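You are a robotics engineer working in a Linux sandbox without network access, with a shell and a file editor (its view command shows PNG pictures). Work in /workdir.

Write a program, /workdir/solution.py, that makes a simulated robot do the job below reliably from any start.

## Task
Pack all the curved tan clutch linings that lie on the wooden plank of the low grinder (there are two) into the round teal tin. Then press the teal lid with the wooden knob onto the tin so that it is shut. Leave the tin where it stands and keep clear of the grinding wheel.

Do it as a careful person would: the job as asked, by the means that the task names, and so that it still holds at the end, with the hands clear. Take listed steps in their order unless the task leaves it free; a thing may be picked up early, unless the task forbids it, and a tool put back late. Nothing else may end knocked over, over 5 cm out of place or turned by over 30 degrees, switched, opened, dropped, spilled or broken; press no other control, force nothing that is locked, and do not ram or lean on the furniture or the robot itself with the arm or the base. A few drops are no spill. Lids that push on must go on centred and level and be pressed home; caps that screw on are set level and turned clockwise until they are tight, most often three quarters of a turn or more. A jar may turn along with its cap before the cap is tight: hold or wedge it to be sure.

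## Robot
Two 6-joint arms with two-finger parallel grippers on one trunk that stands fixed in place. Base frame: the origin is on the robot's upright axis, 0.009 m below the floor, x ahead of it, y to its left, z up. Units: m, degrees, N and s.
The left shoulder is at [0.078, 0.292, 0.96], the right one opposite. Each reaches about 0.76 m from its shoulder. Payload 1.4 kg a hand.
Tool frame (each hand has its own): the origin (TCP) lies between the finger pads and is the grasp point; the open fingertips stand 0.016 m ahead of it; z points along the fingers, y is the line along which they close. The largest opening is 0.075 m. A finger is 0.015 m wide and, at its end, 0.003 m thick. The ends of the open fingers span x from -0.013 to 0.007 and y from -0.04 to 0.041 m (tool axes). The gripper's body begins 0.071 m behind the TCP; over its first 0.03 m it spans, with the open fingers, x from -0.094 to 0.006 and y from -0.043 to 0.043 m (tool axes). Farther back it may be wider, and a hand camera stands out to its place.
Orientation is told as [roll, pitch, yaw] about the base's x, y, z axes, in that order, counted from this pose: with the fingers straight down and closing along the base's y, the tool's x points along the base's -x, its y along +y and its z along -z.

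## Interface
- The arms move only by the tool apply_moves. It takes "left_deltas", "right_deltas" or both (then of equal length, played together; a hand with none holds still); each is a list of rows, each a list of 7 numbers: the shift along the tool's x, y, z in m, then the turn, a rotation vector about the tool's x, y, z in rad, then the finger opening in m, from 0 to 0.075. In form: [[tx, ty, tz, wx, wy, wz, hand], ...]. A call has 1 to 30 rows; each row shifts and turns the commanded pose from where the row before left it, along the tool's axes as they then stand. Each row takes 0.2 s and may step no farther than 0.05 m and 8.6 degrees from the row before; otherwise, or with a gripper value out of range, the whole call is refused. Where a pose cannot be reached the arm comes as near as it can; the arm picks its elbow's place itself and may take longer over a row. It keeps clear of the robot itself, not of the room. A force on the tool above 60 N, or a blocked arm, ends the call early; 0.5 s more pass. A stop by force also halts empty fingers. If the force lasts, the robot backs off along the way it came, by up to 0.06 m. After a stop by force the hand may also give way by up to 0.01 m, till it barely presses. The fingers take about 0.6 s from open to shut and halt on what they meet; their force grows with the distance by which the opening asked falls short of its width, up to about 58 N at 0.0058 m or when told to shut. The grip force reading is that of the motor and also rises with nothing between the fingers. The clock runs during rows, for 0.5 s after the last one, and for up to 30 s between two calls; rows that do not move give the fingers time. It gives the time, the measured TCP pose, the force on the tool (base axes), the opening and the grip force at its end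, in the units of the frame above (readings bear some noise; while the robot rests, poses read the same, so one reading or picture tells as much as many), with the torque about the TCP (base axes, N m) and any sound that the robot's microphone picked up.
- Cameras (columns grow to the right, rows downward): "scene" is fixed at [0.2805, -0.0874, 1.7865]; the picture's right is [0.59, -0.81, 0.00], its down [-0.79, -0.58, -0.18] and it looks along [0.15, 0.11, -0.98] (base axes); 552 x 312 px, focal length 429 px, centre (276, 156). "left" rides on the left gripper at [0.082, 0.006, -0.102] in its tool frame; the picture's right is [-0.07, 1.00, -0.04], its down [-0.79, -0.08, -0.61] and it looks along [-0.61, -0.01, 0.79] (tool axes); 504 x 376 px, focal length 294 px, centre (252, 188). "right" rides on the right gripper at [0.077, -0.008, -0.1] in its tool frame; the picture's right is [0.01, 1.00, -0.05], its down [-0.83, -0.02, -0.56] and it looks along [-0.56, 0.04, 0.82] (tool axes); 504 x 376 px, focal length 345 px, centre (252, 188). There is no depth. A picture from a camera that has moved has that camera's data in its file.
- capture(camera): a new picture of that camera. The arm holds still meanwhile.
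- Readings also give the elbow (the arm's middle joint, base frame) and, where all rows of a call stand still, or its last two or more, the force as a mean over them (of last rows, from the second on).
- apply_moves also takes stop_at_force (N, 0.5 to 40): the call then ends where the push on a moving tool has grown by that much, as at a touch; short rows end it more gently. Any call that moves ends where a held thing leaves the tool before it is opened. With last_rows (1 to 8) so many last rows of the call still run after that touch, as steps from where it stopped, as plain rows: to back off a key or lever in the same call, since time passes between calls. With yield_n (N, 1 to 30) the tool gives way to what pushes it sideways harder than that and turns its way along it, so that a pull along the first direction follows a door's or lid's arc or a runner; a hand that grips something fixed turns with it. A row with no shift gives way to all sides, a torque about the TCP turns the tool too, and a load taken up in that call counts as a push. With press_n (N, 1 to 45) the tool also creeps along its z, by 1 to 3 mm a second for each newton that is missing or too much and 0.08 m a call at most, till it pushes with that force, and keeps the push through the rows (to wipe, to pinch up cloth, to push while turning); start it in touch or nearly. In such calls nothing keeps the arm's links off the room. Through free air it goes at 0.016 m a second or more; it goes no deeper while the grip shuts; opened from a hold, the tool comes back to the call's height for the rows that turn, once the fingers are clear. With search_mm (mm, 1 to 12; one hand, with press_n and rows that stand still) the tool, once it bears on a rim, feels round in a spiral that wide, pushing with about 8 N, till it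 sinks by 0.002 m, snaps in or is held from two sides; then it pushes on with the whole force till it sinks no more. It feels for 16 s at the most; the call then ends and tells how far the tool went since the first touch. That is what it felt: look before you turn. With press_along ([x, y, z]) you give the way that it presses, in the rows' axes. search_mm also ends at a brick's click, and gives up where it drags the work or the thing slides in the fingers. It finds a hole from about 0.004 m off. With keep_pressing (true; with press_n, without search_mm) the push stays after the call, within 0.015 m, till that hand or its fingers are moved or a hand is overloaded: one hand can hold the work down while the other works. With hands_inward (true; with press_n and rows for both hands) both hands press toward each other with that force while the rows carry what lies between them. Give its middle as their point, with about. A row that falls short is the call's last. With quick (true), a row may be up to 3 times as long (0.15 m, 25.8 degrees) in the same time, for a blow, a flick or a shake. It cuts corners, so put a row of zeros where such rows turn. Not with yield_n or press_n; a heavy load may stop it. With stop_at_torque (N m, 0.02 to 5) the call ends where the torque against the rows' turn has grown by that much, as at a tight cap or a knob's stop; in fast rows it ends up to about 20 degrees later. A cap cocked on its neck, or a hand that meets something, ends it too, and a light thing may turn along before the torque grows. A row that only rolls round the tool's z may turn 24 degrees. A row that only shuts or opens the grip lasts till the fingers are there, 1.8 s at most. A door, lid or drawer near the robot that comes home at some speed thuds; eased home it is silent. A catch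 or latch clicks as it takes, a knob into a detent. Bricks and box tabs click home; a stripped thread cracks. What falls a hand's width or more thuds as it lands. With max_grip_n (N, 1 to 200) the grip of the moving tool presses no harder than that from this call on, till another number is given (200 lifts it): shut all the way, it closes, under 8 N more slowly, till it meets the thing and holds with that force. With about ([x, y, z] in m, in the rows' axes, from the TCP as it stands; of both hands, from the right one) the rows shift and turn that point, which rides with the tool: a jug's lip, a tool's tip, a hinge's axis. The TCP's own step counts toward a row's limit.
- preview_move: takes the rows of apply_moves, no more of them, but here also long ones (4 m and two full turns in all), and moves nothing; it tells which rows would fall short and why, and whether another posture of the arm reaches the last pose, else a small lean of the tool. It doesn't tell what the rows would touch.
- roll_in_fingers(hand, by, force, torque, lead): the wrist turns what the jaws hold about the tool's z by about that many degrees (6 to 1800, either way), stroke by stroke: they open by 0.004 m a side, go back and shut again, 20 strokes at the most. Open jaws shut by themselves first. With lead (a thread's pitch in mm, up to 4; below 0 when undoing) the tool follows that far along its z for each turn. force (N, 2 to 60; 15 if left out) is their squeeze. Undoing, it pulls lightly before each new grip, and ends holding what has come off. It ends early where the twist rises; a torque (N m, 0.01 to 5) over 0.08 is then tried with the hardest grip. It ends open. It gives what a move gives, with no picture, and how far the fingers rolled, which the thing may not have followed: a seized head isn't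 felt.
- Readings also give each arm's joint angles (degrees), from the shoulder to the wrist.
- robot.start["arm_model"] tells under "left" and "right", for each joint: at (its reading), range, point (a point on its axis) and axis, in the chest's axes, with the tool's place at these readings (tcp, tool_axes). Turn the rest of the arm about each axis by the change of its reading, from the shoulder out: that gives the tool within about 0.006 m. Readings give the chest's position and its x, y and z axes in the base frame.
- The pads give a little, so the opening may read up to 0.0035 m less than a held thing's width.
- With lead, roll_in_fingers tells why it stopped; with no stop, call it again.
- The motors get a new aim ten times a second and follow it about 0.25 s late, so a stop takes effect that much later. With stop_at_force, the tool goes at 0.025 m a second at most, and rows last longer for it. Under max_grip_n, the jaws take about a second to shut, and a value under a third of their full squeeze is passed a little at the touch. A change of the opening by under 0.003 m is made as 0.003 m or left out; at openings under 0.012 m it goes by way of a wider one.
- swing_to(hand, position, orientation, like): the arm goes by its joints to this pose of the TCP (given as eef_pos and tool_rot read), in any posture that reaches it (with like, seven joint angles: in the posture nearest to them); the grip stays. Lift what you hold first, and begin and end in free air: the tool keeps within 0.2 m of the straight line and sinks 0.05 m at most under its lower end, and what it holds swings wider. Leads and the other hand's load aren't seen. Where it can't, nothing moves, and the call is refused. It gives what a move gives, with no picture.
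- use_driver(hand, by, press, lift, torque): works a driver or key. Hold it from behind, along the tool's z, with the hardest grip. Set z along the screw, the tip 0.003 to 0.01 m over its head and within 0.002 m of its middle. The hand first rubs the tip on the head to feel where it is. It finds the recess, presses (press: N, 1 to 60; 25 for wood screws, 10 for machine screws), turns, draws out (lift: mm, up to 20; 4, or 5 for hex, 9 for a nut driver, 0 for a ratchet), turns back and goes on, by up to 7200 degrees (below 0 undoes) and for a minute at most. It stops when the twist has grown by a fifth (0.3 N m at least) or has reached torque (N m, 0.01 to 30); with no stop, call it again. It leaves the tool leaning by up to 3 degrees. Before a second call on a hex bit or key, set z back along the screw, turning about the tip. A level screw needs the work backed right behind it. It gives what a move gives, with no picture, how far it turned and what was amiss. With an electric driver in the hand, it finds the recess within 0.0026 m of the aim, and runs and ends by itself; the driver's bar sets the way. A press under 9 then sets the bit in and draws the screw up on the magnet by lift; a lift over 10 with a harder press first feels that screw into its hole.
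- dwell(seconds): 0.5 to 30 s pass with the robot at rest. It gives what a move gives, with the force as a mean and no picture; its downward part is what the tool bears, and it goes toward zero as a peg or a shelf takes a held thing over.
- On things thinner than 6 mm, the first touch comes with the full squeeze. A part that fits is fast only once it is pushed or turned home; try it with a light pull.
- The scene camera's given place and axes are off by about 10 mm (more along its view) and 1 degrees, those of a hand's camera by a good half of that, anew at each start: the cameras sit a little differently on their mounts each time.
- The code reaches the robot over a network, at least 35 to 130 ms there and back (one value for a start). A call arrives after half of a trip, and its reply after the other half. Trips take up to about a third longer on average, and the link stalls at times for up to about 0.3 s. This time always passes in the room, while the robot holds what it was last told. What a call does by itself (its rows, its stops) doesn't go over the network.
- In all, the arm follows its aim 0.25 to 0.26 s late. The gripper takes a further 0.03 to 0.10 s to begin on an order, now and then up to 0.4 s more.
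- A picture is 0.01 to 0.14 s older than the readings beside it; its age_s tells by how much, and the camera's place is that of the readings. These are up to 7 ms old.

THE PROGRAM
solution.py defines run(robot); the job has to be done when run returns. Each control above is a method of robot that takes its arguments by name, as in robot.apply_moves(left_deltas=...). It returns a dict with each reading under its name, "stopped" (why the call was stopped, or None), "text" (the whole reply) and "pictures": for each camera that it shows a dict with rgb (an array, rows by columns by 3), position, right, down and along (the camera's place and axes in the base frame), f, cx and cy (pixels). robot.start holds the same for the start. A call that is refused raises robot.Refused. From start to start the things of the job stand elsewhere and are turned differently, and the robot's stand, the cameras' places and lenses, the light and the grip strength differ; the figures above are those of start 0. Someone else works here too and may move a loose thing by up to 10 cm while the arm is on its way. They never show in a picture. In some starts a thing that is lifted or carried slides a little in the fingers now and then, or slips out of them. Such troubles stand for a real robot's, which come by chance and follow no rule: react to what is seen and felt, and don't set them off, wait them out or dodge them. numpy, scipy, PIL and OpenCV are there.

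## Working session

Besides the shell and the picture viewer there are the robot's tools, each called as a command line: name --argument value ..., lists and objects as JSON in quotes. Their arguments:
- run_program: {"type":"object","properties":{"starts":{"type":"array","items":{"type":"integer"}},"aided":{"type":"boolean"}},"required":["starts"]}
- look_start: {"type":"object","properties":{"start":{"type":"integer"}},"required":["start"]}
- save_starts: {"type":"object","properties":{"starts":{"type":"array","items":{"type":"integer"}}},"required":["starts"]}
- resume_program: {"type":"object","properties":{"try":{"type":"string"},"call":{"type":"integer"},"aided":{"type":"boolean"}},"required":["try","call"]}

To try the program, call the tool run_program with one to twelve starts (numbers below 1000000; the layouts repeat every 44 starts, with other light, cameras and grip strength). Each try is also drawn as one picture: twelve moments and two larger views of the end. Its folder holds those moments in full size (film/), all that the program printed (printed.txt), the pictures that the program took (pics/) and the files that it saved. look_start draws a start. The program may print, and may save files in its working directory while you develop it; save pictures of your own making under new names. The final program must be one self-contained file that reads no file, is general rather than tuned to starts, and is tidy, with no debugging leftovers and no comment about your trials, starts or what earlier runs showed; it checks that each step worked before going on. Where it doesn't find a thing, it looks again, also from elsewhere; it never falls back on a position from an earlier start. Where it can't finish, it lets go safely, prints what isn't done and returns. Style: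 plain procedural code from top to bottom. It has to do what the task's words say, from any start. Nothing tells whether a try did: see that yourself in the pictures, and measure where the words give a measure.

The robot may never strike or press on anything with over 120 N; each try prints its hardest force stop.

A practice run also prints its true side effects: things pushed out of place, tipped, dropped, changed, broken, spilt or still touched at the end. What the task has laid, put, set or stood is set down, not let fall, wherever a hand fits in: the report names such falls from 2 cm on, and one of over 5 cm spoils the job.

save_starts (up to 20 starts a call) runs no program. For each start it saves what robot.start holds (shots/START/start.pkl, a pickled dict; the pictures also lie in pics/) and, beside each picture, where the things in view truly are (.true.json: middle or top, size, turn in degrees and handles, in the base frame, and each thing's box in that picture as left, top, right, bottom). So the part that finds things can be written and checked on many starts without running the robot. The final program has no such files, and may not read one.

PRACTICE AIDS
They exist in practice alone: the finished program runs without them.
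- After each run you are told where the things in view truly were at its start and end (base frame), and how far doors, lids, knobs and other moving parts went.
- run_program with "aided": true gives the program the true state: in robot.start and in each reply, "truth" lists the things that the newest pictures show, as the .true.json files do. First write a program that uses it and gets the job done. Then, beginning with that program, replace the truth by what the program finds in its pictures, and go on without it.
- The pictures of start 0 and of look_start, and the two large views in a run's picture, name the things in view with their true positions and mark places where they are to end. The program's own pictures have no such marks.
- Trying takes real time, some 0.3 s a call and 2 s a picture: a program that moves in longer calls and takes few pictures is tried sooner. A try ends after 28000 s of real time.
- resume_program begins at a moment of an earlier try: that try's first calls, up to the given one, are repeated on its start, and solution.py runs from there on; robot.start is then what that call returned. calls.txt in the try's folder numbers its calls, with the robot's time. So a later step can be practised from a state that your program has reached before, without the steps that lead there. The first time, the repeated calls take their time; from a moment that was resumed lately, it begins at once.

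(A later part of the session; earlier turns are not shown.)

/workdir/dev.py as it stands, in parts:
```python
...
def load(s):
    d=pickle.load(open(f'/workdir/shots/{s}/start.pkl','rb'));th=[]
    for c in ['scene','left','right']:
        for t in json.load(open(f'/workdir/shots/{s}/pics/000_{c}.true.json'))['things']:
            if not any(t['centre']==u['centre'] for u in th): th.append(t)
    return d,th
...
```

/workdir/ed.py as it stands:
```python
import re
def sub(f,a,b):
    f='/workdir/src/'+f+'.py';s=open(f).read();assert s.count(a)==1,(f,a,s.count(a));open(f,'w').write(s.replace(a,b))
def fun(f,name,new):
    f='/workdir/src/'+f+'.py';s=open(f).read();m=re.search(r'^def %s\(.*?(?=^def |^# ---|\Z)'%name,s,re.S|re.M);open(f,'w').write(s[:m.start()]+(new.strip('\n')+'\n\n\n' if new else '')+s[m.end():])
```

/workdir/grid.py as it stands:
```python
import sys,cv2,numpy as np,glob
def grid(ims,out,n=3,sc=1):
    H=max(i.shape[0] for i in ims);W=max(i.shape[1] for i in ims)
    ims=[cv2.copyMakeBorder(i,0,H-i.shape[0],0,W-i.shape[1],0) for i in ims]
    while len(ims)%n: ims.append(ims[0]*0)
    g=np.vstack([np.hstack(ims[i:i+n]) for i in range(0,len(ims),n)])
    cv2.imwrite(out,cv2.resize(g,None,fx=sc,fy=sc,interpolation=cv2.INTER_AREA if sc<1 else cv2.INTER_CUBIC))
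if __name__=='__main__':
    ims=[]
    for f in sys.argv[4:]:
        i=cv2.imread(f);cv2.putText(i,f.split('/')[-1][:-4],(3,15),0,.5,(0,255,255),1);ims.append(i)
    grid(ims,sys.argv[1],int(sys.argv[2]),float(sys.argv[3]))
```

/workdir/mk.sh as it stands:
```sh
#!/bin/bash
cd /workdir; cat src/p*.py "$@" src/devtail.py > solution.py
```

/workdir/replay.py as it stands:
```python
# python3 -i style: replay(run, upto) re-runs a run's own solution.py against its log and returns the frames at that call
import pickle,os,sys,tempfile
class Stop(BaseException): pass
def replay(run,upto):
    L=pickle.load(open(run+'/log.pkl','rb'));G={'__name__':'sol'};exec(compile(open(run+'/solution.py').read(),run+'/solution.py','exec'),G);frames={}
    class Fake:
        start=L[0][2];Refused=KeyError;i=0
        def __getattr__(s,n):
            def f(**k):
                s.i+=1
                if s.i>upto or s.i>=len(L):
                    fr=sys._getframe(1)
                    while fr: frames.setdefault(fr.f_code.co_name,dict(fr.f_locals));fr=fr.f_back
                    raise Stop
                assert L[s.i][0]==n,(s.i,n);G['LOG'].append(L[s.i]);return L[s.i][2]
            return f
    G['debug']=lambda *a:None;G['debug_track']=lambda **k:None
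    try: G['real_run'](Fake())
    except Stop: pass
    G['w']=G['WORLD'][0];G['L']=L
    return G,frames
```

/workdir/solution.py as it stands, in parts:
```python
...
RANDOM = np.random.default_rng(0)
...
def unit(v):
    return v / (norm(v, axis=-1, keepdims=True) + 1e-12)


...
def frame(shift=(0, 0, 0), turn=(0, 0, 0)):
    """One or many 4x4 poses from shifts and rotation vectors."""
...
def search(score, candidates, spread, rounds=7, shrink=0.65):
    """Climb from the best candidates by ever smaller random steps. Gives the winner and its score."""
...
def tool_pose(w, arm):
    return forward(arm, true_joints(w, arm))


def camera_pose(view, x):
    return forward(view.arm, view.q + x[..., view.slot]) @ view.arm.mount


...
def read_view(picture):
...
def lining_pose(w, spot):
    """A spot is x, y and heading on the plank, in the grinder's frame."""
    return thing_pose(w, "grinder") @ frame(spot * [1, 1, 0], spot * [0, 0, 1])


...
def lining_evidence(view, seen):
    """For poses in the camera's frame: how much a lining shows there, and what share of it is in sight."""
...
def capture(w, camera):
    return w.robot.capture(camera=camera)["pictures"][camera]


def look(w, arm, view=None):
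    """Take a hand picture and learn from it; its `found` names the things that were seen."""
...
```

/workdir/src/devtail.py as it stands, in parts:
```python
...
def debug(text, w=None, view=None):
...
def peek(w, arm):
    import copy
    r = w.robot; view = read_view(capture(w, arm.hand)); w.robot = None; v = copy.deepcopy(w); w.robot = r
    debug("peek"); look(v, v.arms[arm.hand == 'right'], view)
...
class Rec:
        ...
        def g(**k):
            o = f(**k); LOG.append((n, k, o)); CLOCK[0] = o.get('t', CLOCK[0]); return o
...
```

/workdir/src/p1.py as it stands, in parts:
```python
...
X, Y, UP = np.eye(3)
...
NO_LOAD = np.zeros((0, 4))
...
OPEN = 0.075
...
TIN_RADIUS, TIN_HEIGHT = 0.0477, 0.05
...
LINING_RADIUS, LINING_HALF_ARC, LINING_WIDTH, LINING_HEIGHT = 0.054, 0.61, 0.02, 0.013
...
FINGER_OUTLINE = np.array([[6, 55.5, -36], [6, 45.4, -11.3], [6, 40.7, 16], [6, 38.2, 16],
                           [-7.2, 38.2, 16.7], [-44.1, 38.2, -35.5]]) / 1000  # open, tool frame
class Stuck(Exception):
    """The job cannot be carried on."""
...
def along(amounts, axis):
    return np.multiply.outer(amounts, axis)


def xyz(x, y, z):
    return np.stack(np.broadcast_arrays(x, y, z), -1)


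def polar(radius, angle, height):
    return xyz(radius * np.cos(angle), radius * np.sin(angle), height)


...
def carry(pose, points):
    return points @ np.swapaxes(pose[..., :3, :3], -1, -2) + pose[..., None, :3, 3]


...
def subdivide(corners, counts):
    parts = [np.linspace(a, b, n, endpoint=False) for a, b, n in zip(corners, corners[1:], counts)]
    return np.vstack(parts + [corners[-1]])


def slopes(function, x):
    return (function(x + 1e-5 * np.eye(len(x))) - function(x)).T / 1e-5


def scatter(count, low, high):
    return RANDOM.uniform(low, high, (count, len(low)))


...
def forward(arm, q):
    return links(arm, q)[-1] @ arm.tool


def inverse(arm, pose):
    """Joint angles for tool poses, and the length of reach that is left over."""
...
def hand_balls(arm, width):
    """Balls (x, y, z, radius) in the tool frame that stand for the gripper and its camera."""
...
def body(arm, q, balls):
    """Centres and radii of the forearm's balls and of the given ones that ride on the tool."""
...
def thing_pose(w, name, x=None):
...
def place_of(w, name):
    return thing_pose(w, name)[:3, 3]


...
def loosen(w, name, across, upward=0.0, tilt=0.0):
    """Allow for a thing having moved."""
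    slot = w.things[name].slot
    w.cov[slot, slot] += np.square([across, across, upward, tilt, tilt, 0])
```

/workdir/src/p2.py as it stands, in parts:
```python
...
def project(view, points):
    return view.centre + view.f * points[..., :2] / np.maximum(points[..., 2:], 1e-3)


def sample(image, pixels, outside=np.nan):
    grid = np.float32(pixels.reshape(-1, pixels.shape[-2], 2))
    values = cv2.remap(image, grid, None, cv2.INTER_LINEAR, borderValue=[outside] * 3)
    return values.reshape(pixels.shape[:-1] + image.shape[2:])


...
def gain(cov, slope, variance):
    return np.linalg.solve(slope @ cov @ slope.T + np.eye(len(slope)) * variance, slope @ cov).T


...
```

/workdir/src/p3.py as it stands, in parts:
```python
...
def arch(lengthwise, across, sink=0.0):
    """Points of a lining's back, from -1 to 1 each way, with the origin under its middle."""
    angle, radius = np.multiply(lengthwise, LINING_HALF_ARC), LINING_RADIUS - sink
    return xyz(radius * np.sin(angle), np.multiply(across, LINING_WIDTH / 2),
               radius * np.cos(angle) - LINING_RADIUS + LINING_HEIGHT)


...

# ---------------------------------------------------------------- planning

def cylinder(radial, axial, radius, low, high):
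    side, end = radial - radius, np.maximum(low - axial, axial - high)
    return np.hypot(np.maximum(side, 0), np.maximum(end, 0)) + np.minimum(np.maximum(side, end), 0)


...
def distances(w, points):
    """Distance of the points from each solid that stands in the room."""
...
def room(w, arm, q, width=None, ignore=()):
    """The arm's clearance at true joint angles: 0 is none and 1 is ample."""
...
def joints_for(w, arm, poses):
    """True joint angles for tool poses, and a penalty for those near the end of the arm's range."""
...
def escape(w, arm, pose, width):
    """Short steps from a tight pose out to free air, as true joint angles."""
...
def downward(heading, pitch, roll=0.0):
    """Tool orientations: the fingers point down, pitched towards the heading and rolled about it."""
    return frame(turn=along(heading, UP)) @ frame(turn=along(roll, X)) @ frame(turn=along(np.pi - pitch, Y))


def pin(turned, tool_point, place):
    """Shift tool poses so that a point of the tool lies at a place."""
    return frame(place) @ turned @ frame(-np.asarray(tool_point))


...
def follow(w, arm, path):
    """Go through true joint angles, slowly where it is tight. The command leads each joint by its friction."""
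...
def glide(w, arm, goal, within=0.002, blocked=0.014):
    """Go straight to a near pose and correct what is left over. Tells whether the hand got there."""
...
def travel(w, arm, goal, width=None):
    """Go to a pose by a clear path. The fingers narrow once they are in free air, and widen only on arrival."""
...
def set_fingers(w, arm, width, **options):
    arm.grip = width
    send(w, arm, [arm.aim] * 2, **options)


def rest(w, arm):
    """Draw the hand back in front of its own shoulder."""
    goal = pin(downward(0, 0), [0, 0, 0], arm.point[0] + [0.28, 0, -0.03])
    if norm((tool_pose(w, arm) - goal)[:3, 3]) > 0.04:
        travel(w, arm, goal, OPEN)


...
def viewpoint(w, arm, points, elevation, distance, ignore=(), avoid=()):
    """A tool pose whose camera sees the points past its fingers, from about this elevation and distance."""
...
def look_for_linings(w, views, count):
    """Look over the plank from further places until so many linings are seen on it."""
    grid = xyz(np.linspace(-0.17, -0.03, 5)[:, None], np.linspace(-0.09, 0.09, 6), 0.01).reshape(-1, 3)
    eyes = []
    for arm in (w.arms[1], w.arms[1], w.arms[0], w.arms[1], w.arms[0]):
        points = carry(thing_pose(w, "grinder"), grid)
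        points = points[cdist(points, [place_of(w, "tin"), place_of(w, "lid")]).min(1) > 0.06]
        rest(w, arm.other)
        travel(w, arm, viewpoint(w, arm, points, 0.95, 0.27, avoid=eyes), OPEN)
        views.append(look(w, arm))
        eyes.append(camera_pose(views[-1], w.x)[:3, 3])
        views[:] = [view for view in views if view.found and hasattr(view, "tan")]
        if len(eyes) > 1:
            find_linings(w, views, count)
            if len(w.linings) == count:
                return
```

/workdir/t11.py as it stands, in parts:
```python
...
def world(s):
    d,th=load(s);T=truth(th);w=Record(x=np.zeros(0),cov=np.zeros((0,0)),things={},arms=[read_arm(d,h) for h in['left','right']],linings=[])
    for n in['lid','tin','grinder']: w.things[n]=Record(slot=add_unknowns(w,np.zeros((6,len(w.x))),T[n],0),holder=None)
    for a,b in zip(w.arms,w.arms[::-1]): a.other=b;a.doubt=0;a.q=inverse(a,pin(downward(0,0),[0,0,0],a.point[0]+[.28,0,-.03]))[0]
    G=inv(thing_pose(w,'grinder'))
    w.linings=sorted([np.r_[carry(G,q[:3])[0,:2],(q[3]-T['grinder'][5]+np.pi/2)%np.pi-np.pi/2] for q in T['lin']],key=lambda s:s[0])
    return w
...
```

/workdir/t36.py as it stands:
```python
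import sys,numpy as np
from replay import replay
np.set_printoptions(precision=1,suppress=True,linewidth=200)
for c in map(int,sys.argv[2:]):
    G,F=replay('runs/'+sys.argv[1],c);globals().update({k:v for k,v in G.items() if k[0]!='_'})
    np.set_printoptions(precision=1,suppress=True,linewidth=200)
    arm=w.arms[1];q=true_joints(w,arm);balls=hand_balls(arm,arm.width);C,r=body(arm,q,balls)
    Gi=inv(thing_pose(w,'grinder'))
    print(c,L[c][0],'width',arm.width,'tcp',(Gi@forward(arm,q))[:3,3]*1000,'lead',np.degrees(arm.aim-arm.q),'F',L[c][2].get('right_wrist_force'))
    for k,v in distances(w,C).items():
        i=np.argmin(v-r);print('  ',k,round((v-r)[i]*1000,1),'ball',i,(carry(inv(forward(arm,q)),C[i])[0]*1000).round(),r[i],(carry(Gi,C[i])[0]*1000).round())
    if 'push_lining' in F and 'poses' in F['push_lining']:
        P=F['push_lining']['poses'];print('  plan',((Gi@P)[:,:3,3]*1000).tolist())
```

```bash
cd /workdir && cat > t39.py <<'E'
import sys,pickle,cv2,re,numpy as np
import solution as S
from solution import *
S.debug=lambda *a:None
np.set_printoptions(precision=1)
for r in sys.argv[1:]:
    SN=pickle.load(open(f'snaps/{r}.pkl','rb'))
    for i in [int(m) for m in re.findall(r'\[(\d+) t=\d+\] close look',open(f'runs/{r}/dbg.txt').read())]:
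        w,hand,pic=SN[i];w=pickle.loads(w);arm=w.arms[hand=='right']
        view=look(w,arm,read_view(pic));C=camera_pose(view,w.x)
        spot=min(w.linings,key=lambda s:norm((lining_pose(w,s)-tool_pose(w,arm))[:3,3]))
        seen=inv(C)@lining_pose(w,spot);e0,sh=lining_evidence(view,seen[None]);ray=unit(seen[:3,3])
        if sh[0]<.3: continue
        s,e=search(lambda s:lining_evidence(view,frame(s)@seen)[0],RANDOM.normal(size=(1500,3))*.006,.002)
        print(r[4:],i,f"w{arm.width*1000:3.0f} {''.join(n[0] for n in sorted(view.found)):3s} share {sh[0]:.2f} ev {e0[0]:.2f}->{e:.2f} elev {np.degrees(np.arcsin(-(C[:3,:3]@ray)[2])):3.0f} along ray {s@ray*1000:5.1f} lateral {norm(s-ray*(s@ray))*1000:4.1f} up {(C[:3,:3]@s)[2]*1000:5.1f}")
E
export OMP_NUM_THREADS=1; (python3 t39.py 026_start{110,106,111,108} > /tmp/a 2>&1 &  python3 t39.py 026_start{121,107,97,98} > /tmp/b 2>&1; wait); cat /tmp/a /tmp/b
```

```text
start110 18 w 46 t   share 0.67 ev 0.45->0.54 elev  31 along ray   7.2 lateral  1.9 up  -3.2
start110 20 w 46 t   share 0.62 ev 0.39->0.46 elev  29 along ray   4.8 lateral  1.8 up  -0.9
start110 52 w  0 glt share 0.35 ev 0.23->0.27 elev  24 along ray   6.9 lateral  2.8 up  -1.9
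start110 54 w  0 gl  share 0.40 ev 0.21->0.29 elev  20 along ray   6.0 lateral  0.7 up  -2.6
start110 76 w 46 lt  share 1.00 ev 0.70->0.71 elev  62 along ray   3.2 lateral  0.6 up  -2.5
start110 78 w 46 t   share 1.00 ev 0.63->0.64 elev  61 along ray   2.6 lateral  0.4 up  -2.1
start106 17 w 32 t   share 0.85 ev 0.75->0.77 elev  56 along ray   3.2 lateral  0.7 up  -2.3
start106 19 w 32 t   share 0.92 ev 0.84->0.90 elev  58 along ray   4.4 lateral  0.6 up  -3.4
start106 38 w  0 t   share 0.40 ev 0.31->0.31 elev  11 along ray   9.0 lateral  2.7 up  -1.2
start106 52 w 46     share 0.54 ev 0.48->0.51 elev  18 along ray  10.0 lateral  0.9 up  -2.7
start106 54 w 46     share 0.50 ev 0.46->0.47 elev  15 along ray   4.0 lateral  0.5 up  -0.5
start111 17 w 46 t   share 0.67 ev 0.50->0.54 elev  31 along ray  12.5 lateral  1.0 up  -6.5
start111 19 w 46 t   share 0.62 ev 0.49->0.51 elev  28 along ray   8.2 lateral  0.4 up  -3.7
start111 40 w  0 glt share 0.48 ev 0.41->0.42 elev  12 along ray   6.7 lateral  1.3 up  -1.0
start111 53 w 46 gt  share 0.46 ev 0.39->0.42 elev   9 along ray  11.5 lateral  1.1 up  -0.9
start108 16 w 32 t   share 0.94 ev 0.83->0.85 elev  61 along ray   1.2 lateral  0.3 up  -1.0
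start108 18 w 32 t   share 1.00 ev 0.89->0.89 elev  61 along ray   0.1 lateral  0.3 up  -0.2
start108 37 w  0 gt  share 0.50 ev 0.42->0.47 elev  36 along ray   5.6 lateral  1.3 up  -2.5
start108 39 w  0 t   share 0.67 ev 0.40->0.43 elev  30 along ray   1.0 lateral  1.0 up   0.0
start121 16 w 32 t   share 0.81 ev 0.71->0.72 elev  63 along ray   4.7 lateral  0.5 up  -4.3
start121 18 w 32 t   share 1.00 ev 0.89->0.90 elev  63 along ray   3.1 lateral  0.3 up  -2.6
start121 38 w  0 t   share 0.44 ev 0.37->0.40 elev  12 along ray   8.7 lateral  2.1 up  -0.7
start121 52 w 32 t   share 1.00 ev 0.75->0.76 elev  67 along ray   2.2 lateral  0.4 up  -2.0
start121 54 w 32     share 0.88 ev 0.59->0.66 elev  64 along ray   3.6 lateral  1.0 up  -3.6
start121 65 w  0 t   share 0.77 ev 0.68->0.70 elev  25 along ray   3.3 lateral  0.9 up  -0.6
start121 67 w  0 t   share 0.62 ev 0.51->0.59 elev  19 along ray   9.9 lateral  3.2 up  -1.9
start107 17 w 32 t   share 0.79 ev 0.73->0.76 elev  45 along ray   6.4 lateral  1.0 up  -4.6
start107 19 w 32 t   share 0.71 ev 0.66->0.68 elev  38 along ray   7.8 lateral  1.0 up  -5.4
start107 40 w  0 gt  share 0.50 ev 0.39->0.43 elev  14 along ray   6.5 lateral  1.2 up  -0.5
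start107 55 w 46 g   share 0.46 ev 0.42->0.44 elev   9 along ray  10.2 lateral  0.8 up  -0.9
start97 16 w 46 t   share 0.62 ev 0.46->0.52 elev  25 along ray   5.4 lateral  1.5 up  -0.9
start97 18 w 46 lt  share 0.58 ev 0.43->0.48 elev  23 along ray   6.4 lateral  1.4 up  -1.2
start97 69 w 46     share 0.54 ev 0.08->0.51 elev  17 along ray   1.2 lateral  3.5 up  -3.5
start97 71 w 46 t   share 0.54 ev 0.31->0.51 elev  17 along ray   2.9 lateral  1.9 up  -2.7
start98 16 w 46 t   share 0.71 ev 0.55->0.60 elev  34 along ray   5.3 lateral  1.2 up  -2.7
start98 18 w 46 t   share 0.67 ev 0.54->0.55 elev  31 along ray   4.4 lateral  0.5 up  -2.2
start98 38 w  0 t   share 0.48 ev 0.43->0.47 elev  14 along ray  14.7 lateral  3.8 up  -2.6
```

```bash
cd /workdir && sed -n '/^\[49 /,/^\[58 /p' runs/026_start121/dbg.txt | head -22 | cut -c1-150; python3 t36.py 026_start121 55 57 | cut -c1-200; python3 grid.py /tmp/g.png 3 1 runs/026_start121/v0{52,54,56}_right.jpg
```

```text
[49 t=108] look right ['grinder', 'lid', 'tin'] hand shift [-0.9 -0.9  0.4] grinder:0.97/31/0.21 tin:0.71/64/0.21 lid:1.00/54/0.19 rim:0.81/40/0.41
[49 t=108] lining [-0.0313 -0.0736  2.8356] 0.72
[49 t=108] pinch [-0.0313 -0.0736  2.8356] right 0.032 [-0.0585 -0.1513 -0.2735  0.0066  0.0021] 0.62
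[49 t=108] route 1 1 enough 2.0 got 3.0 ends 5.2 3.0
[52 t=119] look right ['tin'] hand shift [1.4 0.2 1.8] tin:0.57/28/0.21
[52 t=119] close look 0.75 of 1.00
[52 t=119] refined [-0.0312 -0.0736  2.8402]
[52 t=119] route 1 4 enough 2.0 got 2.9 ends 2.9 1.0
[54 t=121] look right [] hand shift [0. 0. 0.]
[54 t=121] close look 0.62 of 0.87
[54 t=121] refined [-0.0311 -0.074   2.8374]
[54 t=121]   glide [ -0.2  -1.  -12.8] 0.5
[55 t=122]   glide [-0.5 -1.4 -1. ] 0.3
[56 t=122] peek
[56 t=122] look right [] hand shift [0. 0. 0.]
[57 t=125] width 0.0
[58 t=126] route 5 1 enough 2.0 got 2.9 ends 0.2 6.0
55 apply_moves width 0.0318 tcp [-39.8 -74.7  25.1] lead [-0.2  0.8 -0.5 -0.  -0.   0.3] F [-2.0, -0.9, 2.4]
   grinder 14.7 ball 215 [  93.   -0. -114.] 0.021 [  18. -133.  147.]
   plank 3.8 ball 10 [-8. 18. 15.] 0.001 [-50. -85.   5.]
   lid 102.3 ball 143 [-93. -39. -54.] 0.001 [-124.  -14.   74.]
   tin 13.6 ball 139 [-77. -17. -47.] 0.001 [-115.  -39.   64.]
   lining 3.9 ball 14 [-8. 17. 15.] 0.001 [-49. -84.   5.]
57 apply_moves width 0.0 tcp [-38.8 -70.2  27. ] lead [-0.2  0.7  0.1  0.2 -0.6  0.2] F [-0.9, -0.7, 2.0]
   grinder 12.2 ball 215 [  93.   -0. -114.] 0.021 [  18. -131.  148.]
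   plank 10.1 ball 10 [-8.  2. 15.] 0.001 [-43. -66.  11.]
   lid 110.3 ball 143 [-93. -23. -54.] 0.001 [-128.  -24.   72.]
   tin 15.3 ball 157 [-93.  -1. -54.] 0.001 [-136.  -44.   65.]
   lining -2.9 ball 10 [-8.  2. 15.] 0.001 [-43. -66.  11.]
```

View /tmp/g.png

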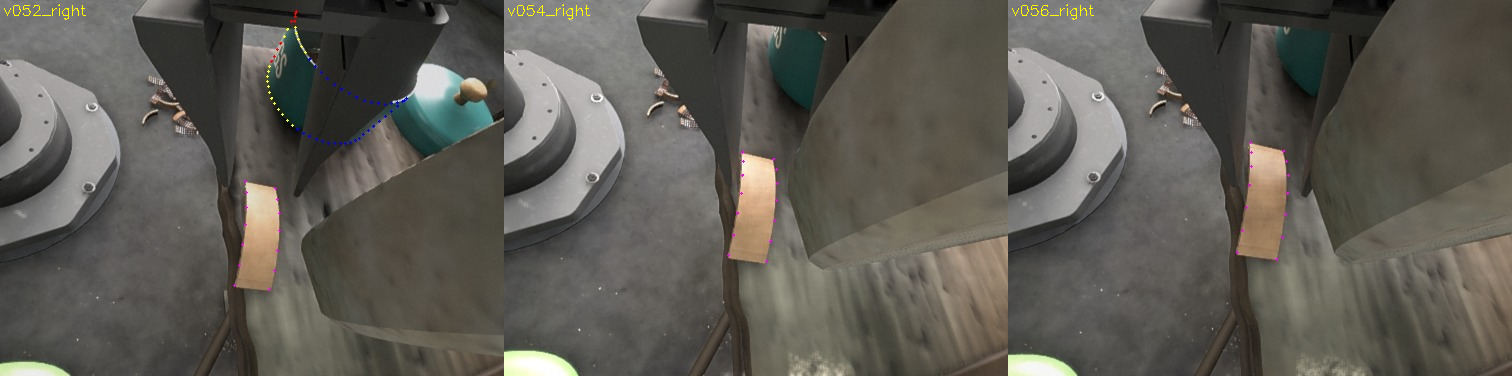

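```bash
cd /workdir && python3 - <<'E'
import pickle,cv2,numpy as np
L=pickle.load(open('runs/026_start106/log.pkl','rb'))
ims=[cv2.resize(np.ascontiguousarray(L[i][2]['pictures']['right']['rgb'][::-1,::-1,::-1][100:300,x:x+130]),None,fx=3,fy=3,interpolation=cv2.INTER_CUBIC) for i,x in((23,190),(32,260),(34,260),(36,260))]
cv2.imwrite('/tmp/g.png',np.hstack(ims))
for i in range(26,38): print(i,L[i][0],L[i][2].get('right_width'),L[i][2].get('right_finger_force'),L[i][2].get('right_tool_rot'),L[i][2].get('heard'),L[i][2].get('stopped'))
print(L[28][2]['text'][:900])
E
```

```text
26 apply_moves 0.0191 26.6 [8.0, -29.7, -7.5] None None
27 capture None None None None None
28 apply_moves 0.0319 0.1 [8.1, -29.7, -7.5] None None
29 apply_moves 0.0319 0.0 [7.3, -29.3, -7.3] None None
30 apply_moves 0.0319 0.1 [-12.9, 7.6, 109.9] None None
31 apply_moves 0.0751 0.1 [-12.5, 7.7, 109.9] None None
32 capture None None None None None
33 apply_moves 0.0751 0.1 [-9.6, -12.0, 65.6] None None
34 capture None None None None None
35 apply_moves 0.0751 0.1 [11.4, -7.5, -66.2] None None
36 capture None None None None None
37 apply_moves 0.0 30.6 [19.0, -63.1, -29.0] thud, thud None
t: 57.7
left_eef_pos: [0.3443, 0.2929, 0.8918]
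left_tool_rot: [-1.4, -0.8, 0.1]
left_wrist_force: [2.7, -0.8, 0.5]
left_mean force: [3.12, -0.33, -0.11]
left_ft_torque: [0.0, -0.03, 0.0]
left_width: 0.0751
left_finger_force: 0.0
left_joint angles: [0.5, 14.6, 0.0, 108.3, 56.2, 88.6, 0.7]
left_elbow: [0.1469, 0.299, 1.2151]
right_eef_pos: [0.534, -0.0467, 0.5881]
right_tool_rot: [8.1, -29.7, -7.5]
right_wrist_force: [-0.6, -0.6, -0.3]
right_mean force: [-0.17, -0.34, 0.22]
right_ft_torque: [0.0, -0.02, 0.01]
right_width: 0.0319
right_finger_force: 0.1
right_joint angles: [28.9, 80.9, 0.0, 69.9, 0.2, 100.2, 31.5]
right_elbow: [0.3059, -0.1651, 1.0022]
right joints allow a turn about the tool's z of: [80.0, -150.0]
chest position: [-0.0001, -0.0001, 0.9599]
chest axes: [[1.0, 0.0, 0.0], [0.0, 1.0, 0.0], [0.0, 0.0, 1.0]]
```

View /tmp/g.png

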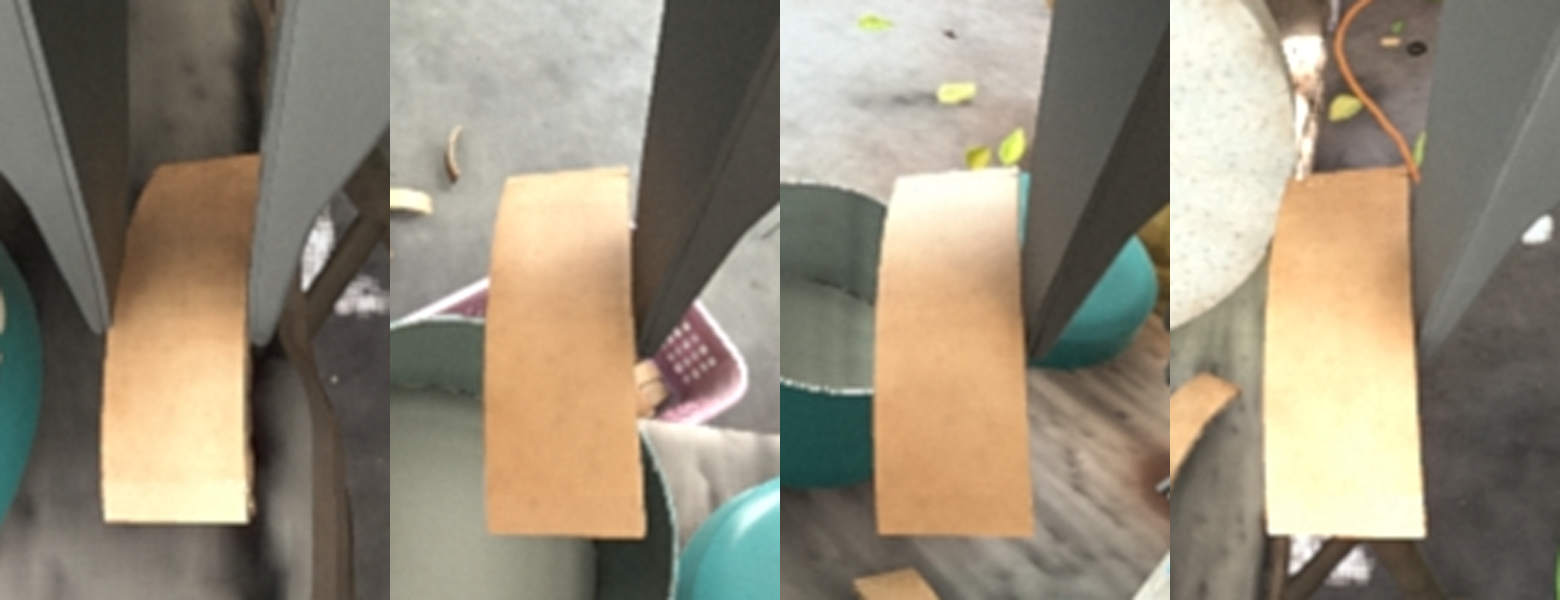

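```bash
cd /workdir && cat > mkt.py <<'E'
import pickle,sys
L=pickle.load(open('runs/026_start106/log.pkl','rb'))
K={i:L[i][1] for i in range(22,32) if L[i][0]=='apply_moves'}
open('solution.py','w').write(f"K={K!r}\n"+'''
import cv2,numpy as np
def run(robot):
    ims=[]
    def go(i,**k): r=robot.apply_moves(**dict(K[i],**k));print(i,r['right_width'],r['right_finger_force'],r.get('heard'),r['stopped'])
    def rows(r,**k): r=robot.apply_moves(right_deltas=r,**k);print(r['right_width'],r['right_eef_pos'],r.get('heard'),r['stopped'])
    def pic(): ims.append(robot.capture(camera='right')['pictures']['right']['rgb'][::-1,::-1,::-1]);cv2.imwrite('t.png',np.hstack(ims))
    '''+sys.argv[1]+'\n')
E
python3 mkt.py "go(22);go(24);go(26);go(28);go(29);pic()"
```

```text
(no output)
```

resume_program --try "026_start106" --call 21

```text
start 106: the program ran to its end; ended at 59 s after 6 calls; force stops 0; side effects: plank lining is still touched; picture: runs/028_start106/film.png
truly, at the start (base frame, m): clutch lining middle [0.541, -0.161, 0.55], turned -92.0 degrees; packing tin middle [0.545, -0.05, 0.569], turned -95.0 degrees; clutch lining middle [0.479, -0.085, 0.55], turned -75.0 degrees; low grinder wheel middle [0.677, -0.338, 0.669], turned to -0.0 degrees (shut 0.0, open 360.0); low grinder switch middle [0.63, -0.375, 0.581], turned to -12.0 degrees (shut -12.0, open 12.0); lid middle [0.657, -0.019, 0.566], turned -95.0 degrees
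truly, at the end (base frame, m): clutch lining middle [0.541, -0.161, 0.55], turned -92.0 degrees; packing tin middle [0.545, -0.05, 0.569], turned -95.0 degrees; clutch lining middle [0.539, -0.057, 0.622], turned -9.0 degrees; lid middle [0.657, -0.019, 0.566], turned -95.0 degrees; low grinder wheel middle [0.677, -0.338, 0.669], turned to -0.0 degrees (shut 0.0, open 360.0)
truly, parts that move: low grinder wheel turns from 0 (shut) to 360 (open) degrees: -0 at the start, -0 to -0 on the way, -0 at the end; low grinder switch turns from -12 (shut) to 12 (open) degrees: -12 at the start, -12 to -12 on the way, -12 at the end; fan rotor turns from 0 (shut) to 360 (open) degrees: 0 at the start, 0 to 0 on the way, 0 at the end
22 0.0191 26.5 None None
24 0.0191 26.6 None None
26 0.0191 26.0 None None
28 0.0319 0.1 None None
29 0.0319 0.1 None None
```

```bash
cd /workdir && python3 mkt.py "go(22,max_grip_n=10);go(24);go(26);go(28);go(29);pic()"
```

```text
(no output)
```

resume_program --try "026_start106" --call 21

```text
start 106: the program ran to its end; ended at 59 s after 6 calls; force stops 0; side effects: none; picture: runs/029_start106/film.png
truly, at the start (base frame, m): clutch lining middle [0.541, -0.161, 0.55], turned -92.0 degrees; packing tin middle [0.545, -0.05, 0.569], turned -95.0 degrees; clutch lining middle [0.479, -0.085, 0.55], turned -75.0 degrees; low grinder wheel middle [0.677, -0.338, 0.669], turned to -0.0 degrees (shut 0.0, open 360.0); low grinder switch middle [0.63, -0.375, 0.581], turned to -12.0 degrees (shut -12.0, open 12.0); lid middle [0.657, -0.019, 0.566], turned -95.0 degrees
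truly, at the end (base frame, m): clutch lining middle [0.541, -0.161, 0.55], turned -92.0 degrees; packing tin middle [0.545, -0.05, 0.569], turned -95.0 degrees; clutch lining middle [0.547, -0.053, 0.554], turned -7.0 degrees; lid middle [0.657, -0.019, 0.566], turned -95.0 degrees; low grinder wheel middle [0.677, -0.338, 0.669], turned to -0.0 degrees (shut 0.0, open 360.0)
truly, parts that move: low grinder wheel turns from 0 (shut) to 360 (open) degrees: -0 at the start, -0 to -0 on the way, -0 at the end; low grinder switch turns from -12 (shut) to 12 (open) degrees: -12 at the start, -12 to -12 on the way, -12 at the end
22 0.0194 11.6 None None
24 0.0194 11.9 None None
26 0.0194 12.6 None None
28 0.0322 0.1 None None
29 0.0322 0.0 None None
```

```bash
cd /workdir && python3 mkt.py "u=np.array(K[29]['right_deltas'])[:,:3].sum(0);u/=np.linalg.norm(u);rows([[*(-.004*u),0,0,0,.032]]*2+[[0]*6+[.032]]+[[*(.004*u),0,0,0,.032]]*2);go(29);pic()"
```

```text
(no output)
```

resume_program --try "026_start106" --call 28

```text
start 106: the program ran to its end; ended at 62 s after 3 calls; force stops 0; side effects: none; picture: runs/030_start106/film.png
truly, at the start (base frame, m): clutch lining middle [0.541, -0.161, 0.55], turned -92.0 degrees; packing tin middle [0.545, -0.05, 0.569], turned -95.0 degrees; clutch lining middle [0.479, -0.085, 0.55], turned -75.0 degrees; low grinder wheel middle [0.677, -0.338, 0.669], turned to -0.0 degrees (shut 0.0, open 360.0); low grinder switch middle [0.63, -0.375, 0.581], turned to -12.0 degrees (shut -12.0, open 12.0); lid middle [0.657, -0.019, 0.566], turned -95.0 degrees
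truly, at the end (base frame, m): clutch lining middle [0.541, -0.161, 0.55], turned -92.0 degrees; packing tin middle [0.544, -0.05, 0.569], turned -95.0 degrees; clutch lining middle [0.543, -0.054, 0.554], turned -7.0 degrees; lid middle [0.657, -0.019, 0.566], turned -95.0 degrees; low grinder wheel middle [0.677, -0.338, 0.669], turned to -0.0 degrees (shut 0.0, open 360.0)
truly, parts that move: low grinder wheel turns from 0 (shut) to 360 (open) degrees: -0 at the start, -0 to -0 on the way, -0 at the end; low grinder switch turns from -12 (shut) to 12 (open) degrees: -12 at the start, -12 to -12 on the way, -12 at the end
0.0319 [0.5336, -0.0473, 0.5805] None None
29 0.0319 0.1 None None
```

```bash
cd /workdir && cat > src/p4.py <<'E'
# ---------------------------------------------------------------- packing the linings

PINCH = np.array([-0.001, 0, 0.008])  # where the fingertips meet a lining, in the tool frame
ABOVE = frame(0.012 * UP)


def pinch_pose(grasp, width):
    """Tool poses in a lining's frame for grasps: heading, pitch, roll, and shift along and across the lining."""
    heading, pitch, roll, lengthwise, across = grasp.T[:5]
    turned = downward(heading, pitch, roll)
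    tips = xyz([0.006, 0.006, -0.007, -0.007], np.array([1, -1, 1, -1]) * (width / 2 + 0.002), 0.016)
    return pin(turned, PINCH, xyz(lengthwise, across, 0.0025 - carry(turned, tips - PINCH)[..., 2].min(-1)))


def pinch_score(w, arm, spot, grasps, width, ignore=("other arm",)):
    poses = lining_pose(w, spot) @ pinch_pose(grasps, width)
    q, strain = joints_for(w, arm, np.array([poses, ABOVE @ poses]))
    return (np.minimum(room(w, arm, q, width, ignore).min(0), 1.3) - strain[0] - 0.6 * np.sin(grasps[:, 0]) ** 2
            - (grasps[:, 2] * (width + 0.02) / 0.014) ** 4 - np.square(grasps[:, [1, 3, 4]] / [3.2, 0.025, 0.01]).sum(1))


def first_guesses(w, arm, spot, roll):
    """Random grasps of a lining, as far as possible within the arm's reach."""
    grasps = scatter(4000, [-np.pi, -0.5, -roll, -0.008, 0], [np.pi, 1.4, roll, 0.008, 0])
    strain = joints_for(w, arm, lining_pose(w, spot) @ pinch_pose(grasps, 0))[1]
    return grasps[np.argsort(strain > 0.7, kind="stable")[:700]]


def best_of(plans):
    return max(plans, key=lambda plan: plan.quality)


def plan_pinch(w, arm, spot, width):
    """The best grasp of a lining with this arm and opening."""
    grasp, quality = search(lambda grasps: pinch_score(w, arm, spot, grasps, width),
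                            first_guesses(w, arm, spot, 0.2), [0.1, 0.1, 0.06, 0.003, 0.001], 6)
    return Record(arm=arm, spot=spot, width=width, poses=pinch_pose(grasp[None], width), quality=quality, grasp=grasp)


def plan_slide(w, arm, spot, side):
    """The short way to one side, in a lining's frame, after which this arm can best pinch it."""
    def ways(c):
        return polar(c[..., 5], side * np.pi / 2 + 0.4 * np.tanh(c[..., 6]), 0)
    def score(c):
        spots = spot + carry(frame(turn=spot * UP), ways(c))
        gaps = distances(w, carry(lining_pose(w, spots), arch([-1, 0, 1], 0) - 0.03 * UP))
        astray = np.max([gaps["plank"], -gaps["tin"], -gaps["lid"]], (0, 2)) + 0.018
        ease = pinch_score(w, arm, spots, c, 0.036, ["other arm", "lining"])
        return np.minimum(ease, 0.9) - 150 * astray.clip(0) - 4 * abs(c[:, 5] - 0.015)
    options = np.hstack([first_guesses(w, arm, spot, 0.2), scatter(700, [0.015, -1], [0.04, 1])])
    best, quality = search(score, options, [0.1, 0.1, 0.06, 0.003, 0, 0.006, 0.6], 8, 0.75)
    return Record(way=ways(best), quality=quality)


def push_poses(grasp, way):
    """Poses of the shut fingers that slide a lining along a way: beside it, halfway, at the end, and drawn back."""
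    ahead, over = np.sign(way * Y), pinch_pose(grasp, 0)
    finger = subdivide(FINGER_OUTLINE - OPEN / 2 * Y, [8, 20, 1, 4, 30])
    points = carry(over, np.vstack([finger, finger * [1, -1, 1]]))
    front = np.where(points[..., 2] < LINING_HEIGHT, points @ ahead, -1).max(-1)
    touch = frame(along(-front - LINING_WIDTH / 2, ahead)) @ over
    return np.array([frame(shift) @ touch for shift in (-0.006 * ahead, way / 2, way, way - 0.006 * ahead + 0.012 * UP)])


def plan_push(w, arm, spot, slide):
    """How this arm best makes a slide. Its quality is that of the pinch afterwards, less any lack of room."""
    def score(grasps):
        poses = push_poses(grasps, slide.way)
        q, strain = joints_for(w, arm, lining_pose(w, spot) @ np.array([ABOVE @ poses[0], *poses]))
        clear = np.interp(room(w, arm, q, 0, ["other arm", "lining"]).min(0), [-20, 0.2, 0.7, 1.3], [-80, -1, -0.2, 0])
        overhang = abs(carry(poses[0], 0.016 * UP)[:, 0, 1]) - 0.018
        return clear - strain.max(0) - 8 * overhang - (grasps[:, 3] / 0.025) ** 4
    grasp, quality = search(score, first_guesses(w, arm, spot, 0.7), [0.15, 0.1, 0.1, 0.004, 0], 8, 0.75)
    return Record(arm=arm, spot=spot, width=0, poses=push_poses(grasp, slide.way), quality=slide.quality + quality,
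                  outcome=spot + carry(frame(turn=spot * UP), slide.way)[0])


def best_push(w, spot):
    slides = [best_of(plan_slide(w, arm, spot, side) for arm in w.arms) for side in (-1, 1)]
    return best_of(plan_push(w, arm, spot, slide) for arm in w.arms for slide in slides)


def reach_lining(w, plan):
    """Bring the fingertips down beside a lining, unless a look on the way shows that it is no longer there."""
    arm = plan.arm
    def goal():
        return lining_pose(w, plan.spot) @ plan.poses[0]
    def above():
        return ABOVE @ goal()
    def outside():
        return forward(arm, escape(w, arm, above(), plan.width)[-1])
    rest(w, arm.other)
    return (all(travel(w, arm, stop(), plan.width) and sight_lining(w, look(w, arm), plan.spot) for stop in (outside, above))
            and glide(w, arm, goal(), 0.0015, 0.009))


def push_lining(w, plan):
    if reach_lining(w, plan):
        poses = lining_pose(w, plan.spot) @ plan.poses[1:]
        plan.spot[:] = plan.outcome
        follow(w, plan.arm, inverse(plan.arm, poses[:2])[0])
        peek(w, plan.arm)  # DEV
        follow(w, plan.arm, inverse(plan.arm, poses[2:])[0])


def holds(arm):
    return arm.grip == 0 and 0.012 < arm.width < 0.036


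def pick_lining(w, plan):
    arm = plan.arm
    if not reach_lining(w, plan):
        return False
    peek(w, arm)  # DEV
    set_fingers(w, arm, 0, max_grip_n=12)
    debug(f"width {arm.width}")  # DEV
    if not holds(arm):
        set_fingers(w, arm, plan.width)
        return False
    turn = np.arctan(np.tan(plan.grasp[0]))
    squared = plan.spot + polar(plan.grasp[3], plan.spot[2], turn) - polar(plan.grasp[3], plan.spot[2] + turn, 0)
    back = arch(np.linspace(-0.95, 0.95, 7)[:, None], [-0.8, 0.8], 0.002).reshape(-1, 3)
    arm.source = tool_pose(w, arm)
    arm.held = inv(arm.source) @ lining_pose(w, squared)
    arm.load = np.column_stack([carry(arm.held, back), np.full(len(back), 0.002)])
    w.linings = [spot for spot in w.linings if spot is not plan.spot]
    peek(w, arm)  # DEV
    return True


def let_go(w, arm):
    arm.load, arm.lift = NO_LOAD, 0
    set_fingers(w, arm, max(arm.width, 0.02) + 0.012)


def clings(w, arm):
    """Whether the lining that was let go still shows on one of the open fingers."""
    view = look(w, arm)
    shifts = RANDOM.normal(size=(1000, 3)) * [0.002, 0.001, 0.002] + along(RANDOM.choice([-0.006, 0.006], 1000), Y)
    turns = RANDOM.normal(size=(1000, 3)) * 0.06
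    evidence, share = lining_evidence(view, inv(arm.mount) @ frame(shifts) @ arm.held @ frame(turn=turns))
    debug(f"CLING {(evidence / (share + 0.15)).max():.2f}")  # DEV
    return (evidence / (share + 0.15)).max() > 0.5


def lay_in_tin(w, arm, floor):
    """Lower the held lining until it is at the given height in the tin. Tells whether it was let go there."""
    lining, balls = arm.load[:, :3], np.vstack([hand_balls(arm, 0.032), arm.load])
    balls = balls[balls[:, 3] < 0.005]
    def poses(c):
        return pin(downward(*c.T[:3]), lining.mean(0), place_of(w, "tin") + c[..., 3:])
    def score(c):
        q, strain = joints_for(w, arm, poses(c))
        points = carry(poses(c), balls[:, :3]) - place_of(w, "tin")
        wall = cylinder(-norm(points[..., :2], axis=-1), points[..., 2], -TIN_RADIUS, -1, TIN_HEIGHT) - balls[:, 3]
        clear = np.min([wall.min(1) / 0.007, room(w, arm, q, 0.032, ["tin"]),
                        room(w, arm, joints_for(w, arm, raised @ poses(c))[0], 0.032)], 0)
        return (np.minimum(clear, 1.5) + 80 * wall[:, -len(lining):].min(1) - strain - 60 * c[:, 5]
                - 300 * np.maximum(floor - points[..., 2].min(1), 0) - 0.05 * norm(q - arm.q, axis=1))
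    raised = frame((TIN_HEIGHT + 0.014 - floor) * UP)
    for aside in (0, 0, 0.008, -0.008):
        options = scatter(2000, [-2.5, -0.3, -0.3, 0, 0, 0.015], [2.5, 0.9, 0.3, 0, 0, 0.035])
        best, quality = search(score, options, [0.15, 0.1, 0.1, 0.003, 0.003, 0.003])
        debug(f"lay {best} {quality:.2f}")  # DEV
        best[3:] += polar(aside, best[0], 0)
        tin = place_of(w, "tin")
        if not (holds(arm) and quality > 0 and travel(w, arm, raised @ poses(best))):
            continue
        if "tin" not in look(w, arm).found or norm(place_of(w, "tin") - tin) > 0.01:
            continue
        laid = glide(w, arm, raised @ poses(best), 0.003) and glide(w, arm, poses(best), 0.003) and holds(arm)
        if laid:
            peek(w, arm)  # DEV
            let_go(w, arm)
        glide(w, arm, raised @ poses(best), 0.01)
        loosen(w, "tin", 0.001 if laid else 0.005)
        if laid:
            for depth in (floor - 0.002, floor + 0.002):
                if clings(w, arm):
                    glide(w, arm, frame(-depth * UP) @ poses(best), 0.01)
                    glide(w, arm, raised @ poses(best), 0.01)
                else:
                    break
            return True
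    put_back(w, arm)
    return False


def put_back(w, arm):
    """Set down what the hand still holds where it was picked up."""
    if holds(arm):
        travel(w, arm, frame(0.002 * UP) @ arm.source)
    let_go(w, arm)


def tin_fill(w, arm):
    """Look into the tin: the share of its floor that is covered by something warmer in colour than its metal."""
    floor = polar(np.sqrt(np.linspace(0.02, 1, 20))[:, None] * 0.042, np.arange(40) * np.pi / 20, 0.008).reshape(-1, 3)
    eyes = []
    for _ in range(3):
        travel(w, arm, viewpoint(w, arm, place_of(w, "tin") + floor[-40::5], 1.3, 0.2, ["tin"], eyes), OPEN)
        view = look(w, arm)
        eyes.append(camera_pose(view, w.x)[:3, 3])
        if "tin" in view.found:
            points = carry(inv(camera_pose(view, w.x)), place_of(w, "tin") + floor)
            warmth = np.log(sample(view.rgb, project(view, points)) + 8) @ [1, 0, -1]
            debug(f"FILL {np.mean(warmth > np.nanpercentile(warmth, 30) + 0.25):.2f}")  # DEV
            return np.mean(warmth > np.nanpercentile(warmth, 30) + 0.25)
    raise Stuck("the tin was lost from sight")


def pack_linings(w, views):
    """Pinch the linings one by one and lay them in the tin; one that is hemmed in is first pushed into the open."""
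    fill = 0.05
    for _ in range(10):
        look_for_linings(w, views, 2 - w.packed)
        if not w.linings:
            raise Stuck("a lining was not found")
        pinch = best_of(plan_pinch(w, arm, spot, width) for spot in w.linings for arm in w.arms for width in (0.032, 0.046))
        debug(f"pinch {pinch.spot} {pinch.arm.hand} {pinch.width} {pinch.grasp} {pinch.quality:.2f}")  # DEV
        push = best_push(w, pinch.spot) if pinch.quality < 0.2 else pinch
        if push.quality > pinch.quality + 0.2:
            debug(f"PUSH {push.arm.hand} {push.outcome} [] {push.quality:.2f}")  # DEV
            push_lining(w, push)
        elif pinch.quality < -0.5:
            raise Stuck("a lining cannot be reached without touching the wheel")
        elif pick_lining(w, pinch):
            w.heard = ""
            laid = lay_in_tin(w, pinch.arm, 0.007 + 0.006 * w.packed)
            seen = tin_fill(w, pinch.arm)
            if seen > fill + 0.04 or laid and "thud" not in w.heard:
                w.packed, fill = w.packed + 1, seen
        if w.packed == 2:
            return
        views = []
    raise Stuck("a lining could not be picked up")


E
cat > e3.py <<'E'
from ed import *
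fun('p3','lining_pose','''
def lining_pose(w, spot, x=None):
    """A spot is x, y and heading on the plank, in the grinder's frame."""
    return thing_pose(w, "grinder", x) @ frame(spot * [1, 1, 0], spot * [0, 0, 1])
''')
sub('p3','''# ---------------------------------------------------------------- planning
''','''def sight_lining(w, view, spot):
    """Correct the hand's place by where a lining shows in a close picture. Tells whether it may still be there."""
    def seen(x):
        return inv(camera_pose(view, x)) @ lining_pose(w, spot, x)
    def pixel(x, shift=0):
        return project(view, seen(x)[..., :3, 3] + shift)
    expected = seen(w.x)
    share = lining_evidence(view, expected[None])[1][0]
    if share < 0.35:
        return True
    shift, evidence = search(lambda shifts: lining_evidence(view, frame(shifts) @ expected)[0],
                             RANDOM.normal(size=(1500, 3)) * 0.006, 0.002)
    miss = pixel(w.x, shift) - pixel(w.x)
    debug(f"close look {evidence:.2f} of {share:.2f} off {norm(miss) / view.f * expected[2, 3] * 1000:.1f}")  # DEV
    if evidence < 0.45 * share or norm(miss) / view.f * expected[2, 3] > (0.006 if view.found else 0.012):
        return False
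    slope = slopes(pixel, w.x)
    weight = gain(w.cov, slope, 3 ** 2)
    w.x, w.cov = w.x + weight @ miss, w.cov - weight @ slope @ w.cov
    return True


# ---------------------------------------------------------------- planning
''')
sub('p3','views[:] = [view','views = [view')
E
python3 e3.py && ./mk.sh && cat > t35.py <<'E'
from t11 import *
def f(s): return f"({s[0]*1000:4.0f},{s[1]*1000:4.0f},{(np.degrees(s[2])+90)%180-90:4.0f})"
def bp(w): return best_of(plan_pinch(w,a,s,wd) for s in w.linings for a in w.arms for wd in(.032,.046))
for s in map(int,sys.argv[1:]):
  w=world(s);w.linings=w.linings[1:]
  for k in range(3):
    spot=w.linings[0];q0=bp(w).quality;t=time.time();p=best_push(w,spot);a=p.arm;t=time.time()-t
    P=lining_pose(w,spot)@np.array([ABOVE@p.poses[0],*p.poses]);C,rad=body(a,inverse(a,P)[0],hand_balls(a,0));D={k[:3]:int((v-rad).min()*1000) for k,v in distances(w,C).items()}
    w.linings=[p.outcome];q=bp(w).quality
    print(f" s{s:2d} {q0:5.2f} {f(spot)}->{f(p.outcome)} foot {p.outcome[1]*1000-31*abs(np.sin(spot[2])):.0f} Q{p.quality:5.2f} then {q:5.2f} {a.hand[0]} z{p.poses[0][:3,2].round(2)} tip{(carry(p.poses[0],.016*UP)[0]*1000).round()} wheel{D['gri']:3d} tin{D['tin']:3d} {t:.0f}s")
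    if q>.2 or p.quality<-9: break
E
export OMP_NUM_THREADS=1; python3 t35.py 20 22 25 0 23 19 > /tmp/a 2>&1 & python3 t35.py 9 18 33 27 35 10 > /tmp/b 2>&1; wait; cat /tmp/a /tmp/b
```

```text
 s20 -0.70 ( -39, -26, -48)->( -63, -50, -48) foot -73 Q-0.89 then  0.56 r z[-0.35  0.74 -0.57] tip[-19.  38.   7.] wheel  7 tin -1 5s
 s22 -0.96 ( -37, -31, -39)->( -60, -47, -39) foot -67 Q-0.77 then  0.38 r z[-0.23  0.76 -0.6 ] tip[-15.  38.   7.] wheel  7 tin -2 5s
 s25 -1.55 ( -31,  61, -60)->( -56,  46, -60) foot 19 Q-3.60 then -0.73 r z[-0.11  0.72 -0.69] tip[-18.  35.   7.] wheel  7 tin -3 5s
 s25 -0.75 ( -56,  46, -60)->( -66,  39, -60) foot 12 Q-1.82 then -0.70 r z[-0.2   0.49 -0.85] tip[-10.  28.   5.] wheel  9 tin  0 5s
 s25 -0.71 ( -66,  39, -60)->( -67,  39, -60) foot 12 Q-1.50 then -0.71 r z[-0.18  0.45 -0.88] tip[-7. 27.  5.] wheel 11 tin  2 5s
 s 0  0.12 ( -51,   7,  52)->( -44,  -6,  52) foot -30 Q-0.99 then  0.62 r z[ 0.71  0.42 -0.57] tip[ 9. 28.  8.] wheel  6 tin -3 5s
 s23  0.16 ( -50, -25,  15)->( -51, -40,  15) foot -48 Q 0.56 then  0.63 r z[ 0.43  0.8  -0.41] tip[ 4. 38.  8.] wheel 15 tin  8 5s
 s19  0.31 ( -42, -23,  18)->( -41, -38,  18) foot -48 Q 0.60 then  0.73 r z[ 0.5   0.76 -0.42] tip[-0. 36.  8.] wheel 15 tin  9 5s
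 s 9 -0.77 ( -45, -24, -30)->( -69, -57, -30) foot -73 Q-0.34 then  0.45 r z[-0.11  0.83 -0.55] tip[-5. 42.  7.] wheel  9 tin  1 5s
 s18 -0.34 ( -39, -43, -28)->( -42, -58, -28) foot -73 Q 0.37 then -0.01 r z[-0.01  0.81 -0.59] tip[-10.  39.   7.] wheel 13 tin  6 4s
 s18 -0.01 ( -42, -58, -28)->( -43, -58, -28) foot -73 Q 0.51 then -0.00 r z[-0.18  0.63 -0.75] tip[-6. 30.  4.] wheel 15 tin 13 5s
 s18 -0.01 ( -43, -58, -28)->( -42, -58, -28) foot -73 Q 0.60 then -0.02 r z[ 0.01  0.22 -0.98] tip[ -1. -18.   3.] wheel 16 tin 14 5s
 s33 -0.12 ( -33, -45, -20)->( -38, -59, -20) foot -70 Q 0.48 then  0.27 r z[ 0.1   0.83 -0.55] tip[-12.  40.   7.] wheel 14 tin 10 5s
 s27  0.08 ( -55,  -1, -68)->( -63,  -8, -68) foot -37 Q-0.28 then  0.27 l z[-0.15  0.69 -0.71] tip[ 8. 29.  6.] wheel  9 tin  1 5s
 s35 -0.03 ( -44, -48, -21)->( -50, -61, -21) foot -73 Q 0.58 then  0.44 r z[ 0.13  0.8  -0.58] tip[-2. 39.  7.] wheel 16 tin 10 5s
 s10 -0.02 ( -42, -53, -25)->( -48, -60, -25) foot -73 Q 0.51 then  0.32 r z[ 0.13  0.78 -0.61] tip[-4. 37.  7.] wheel 15 tin  9 4s
```

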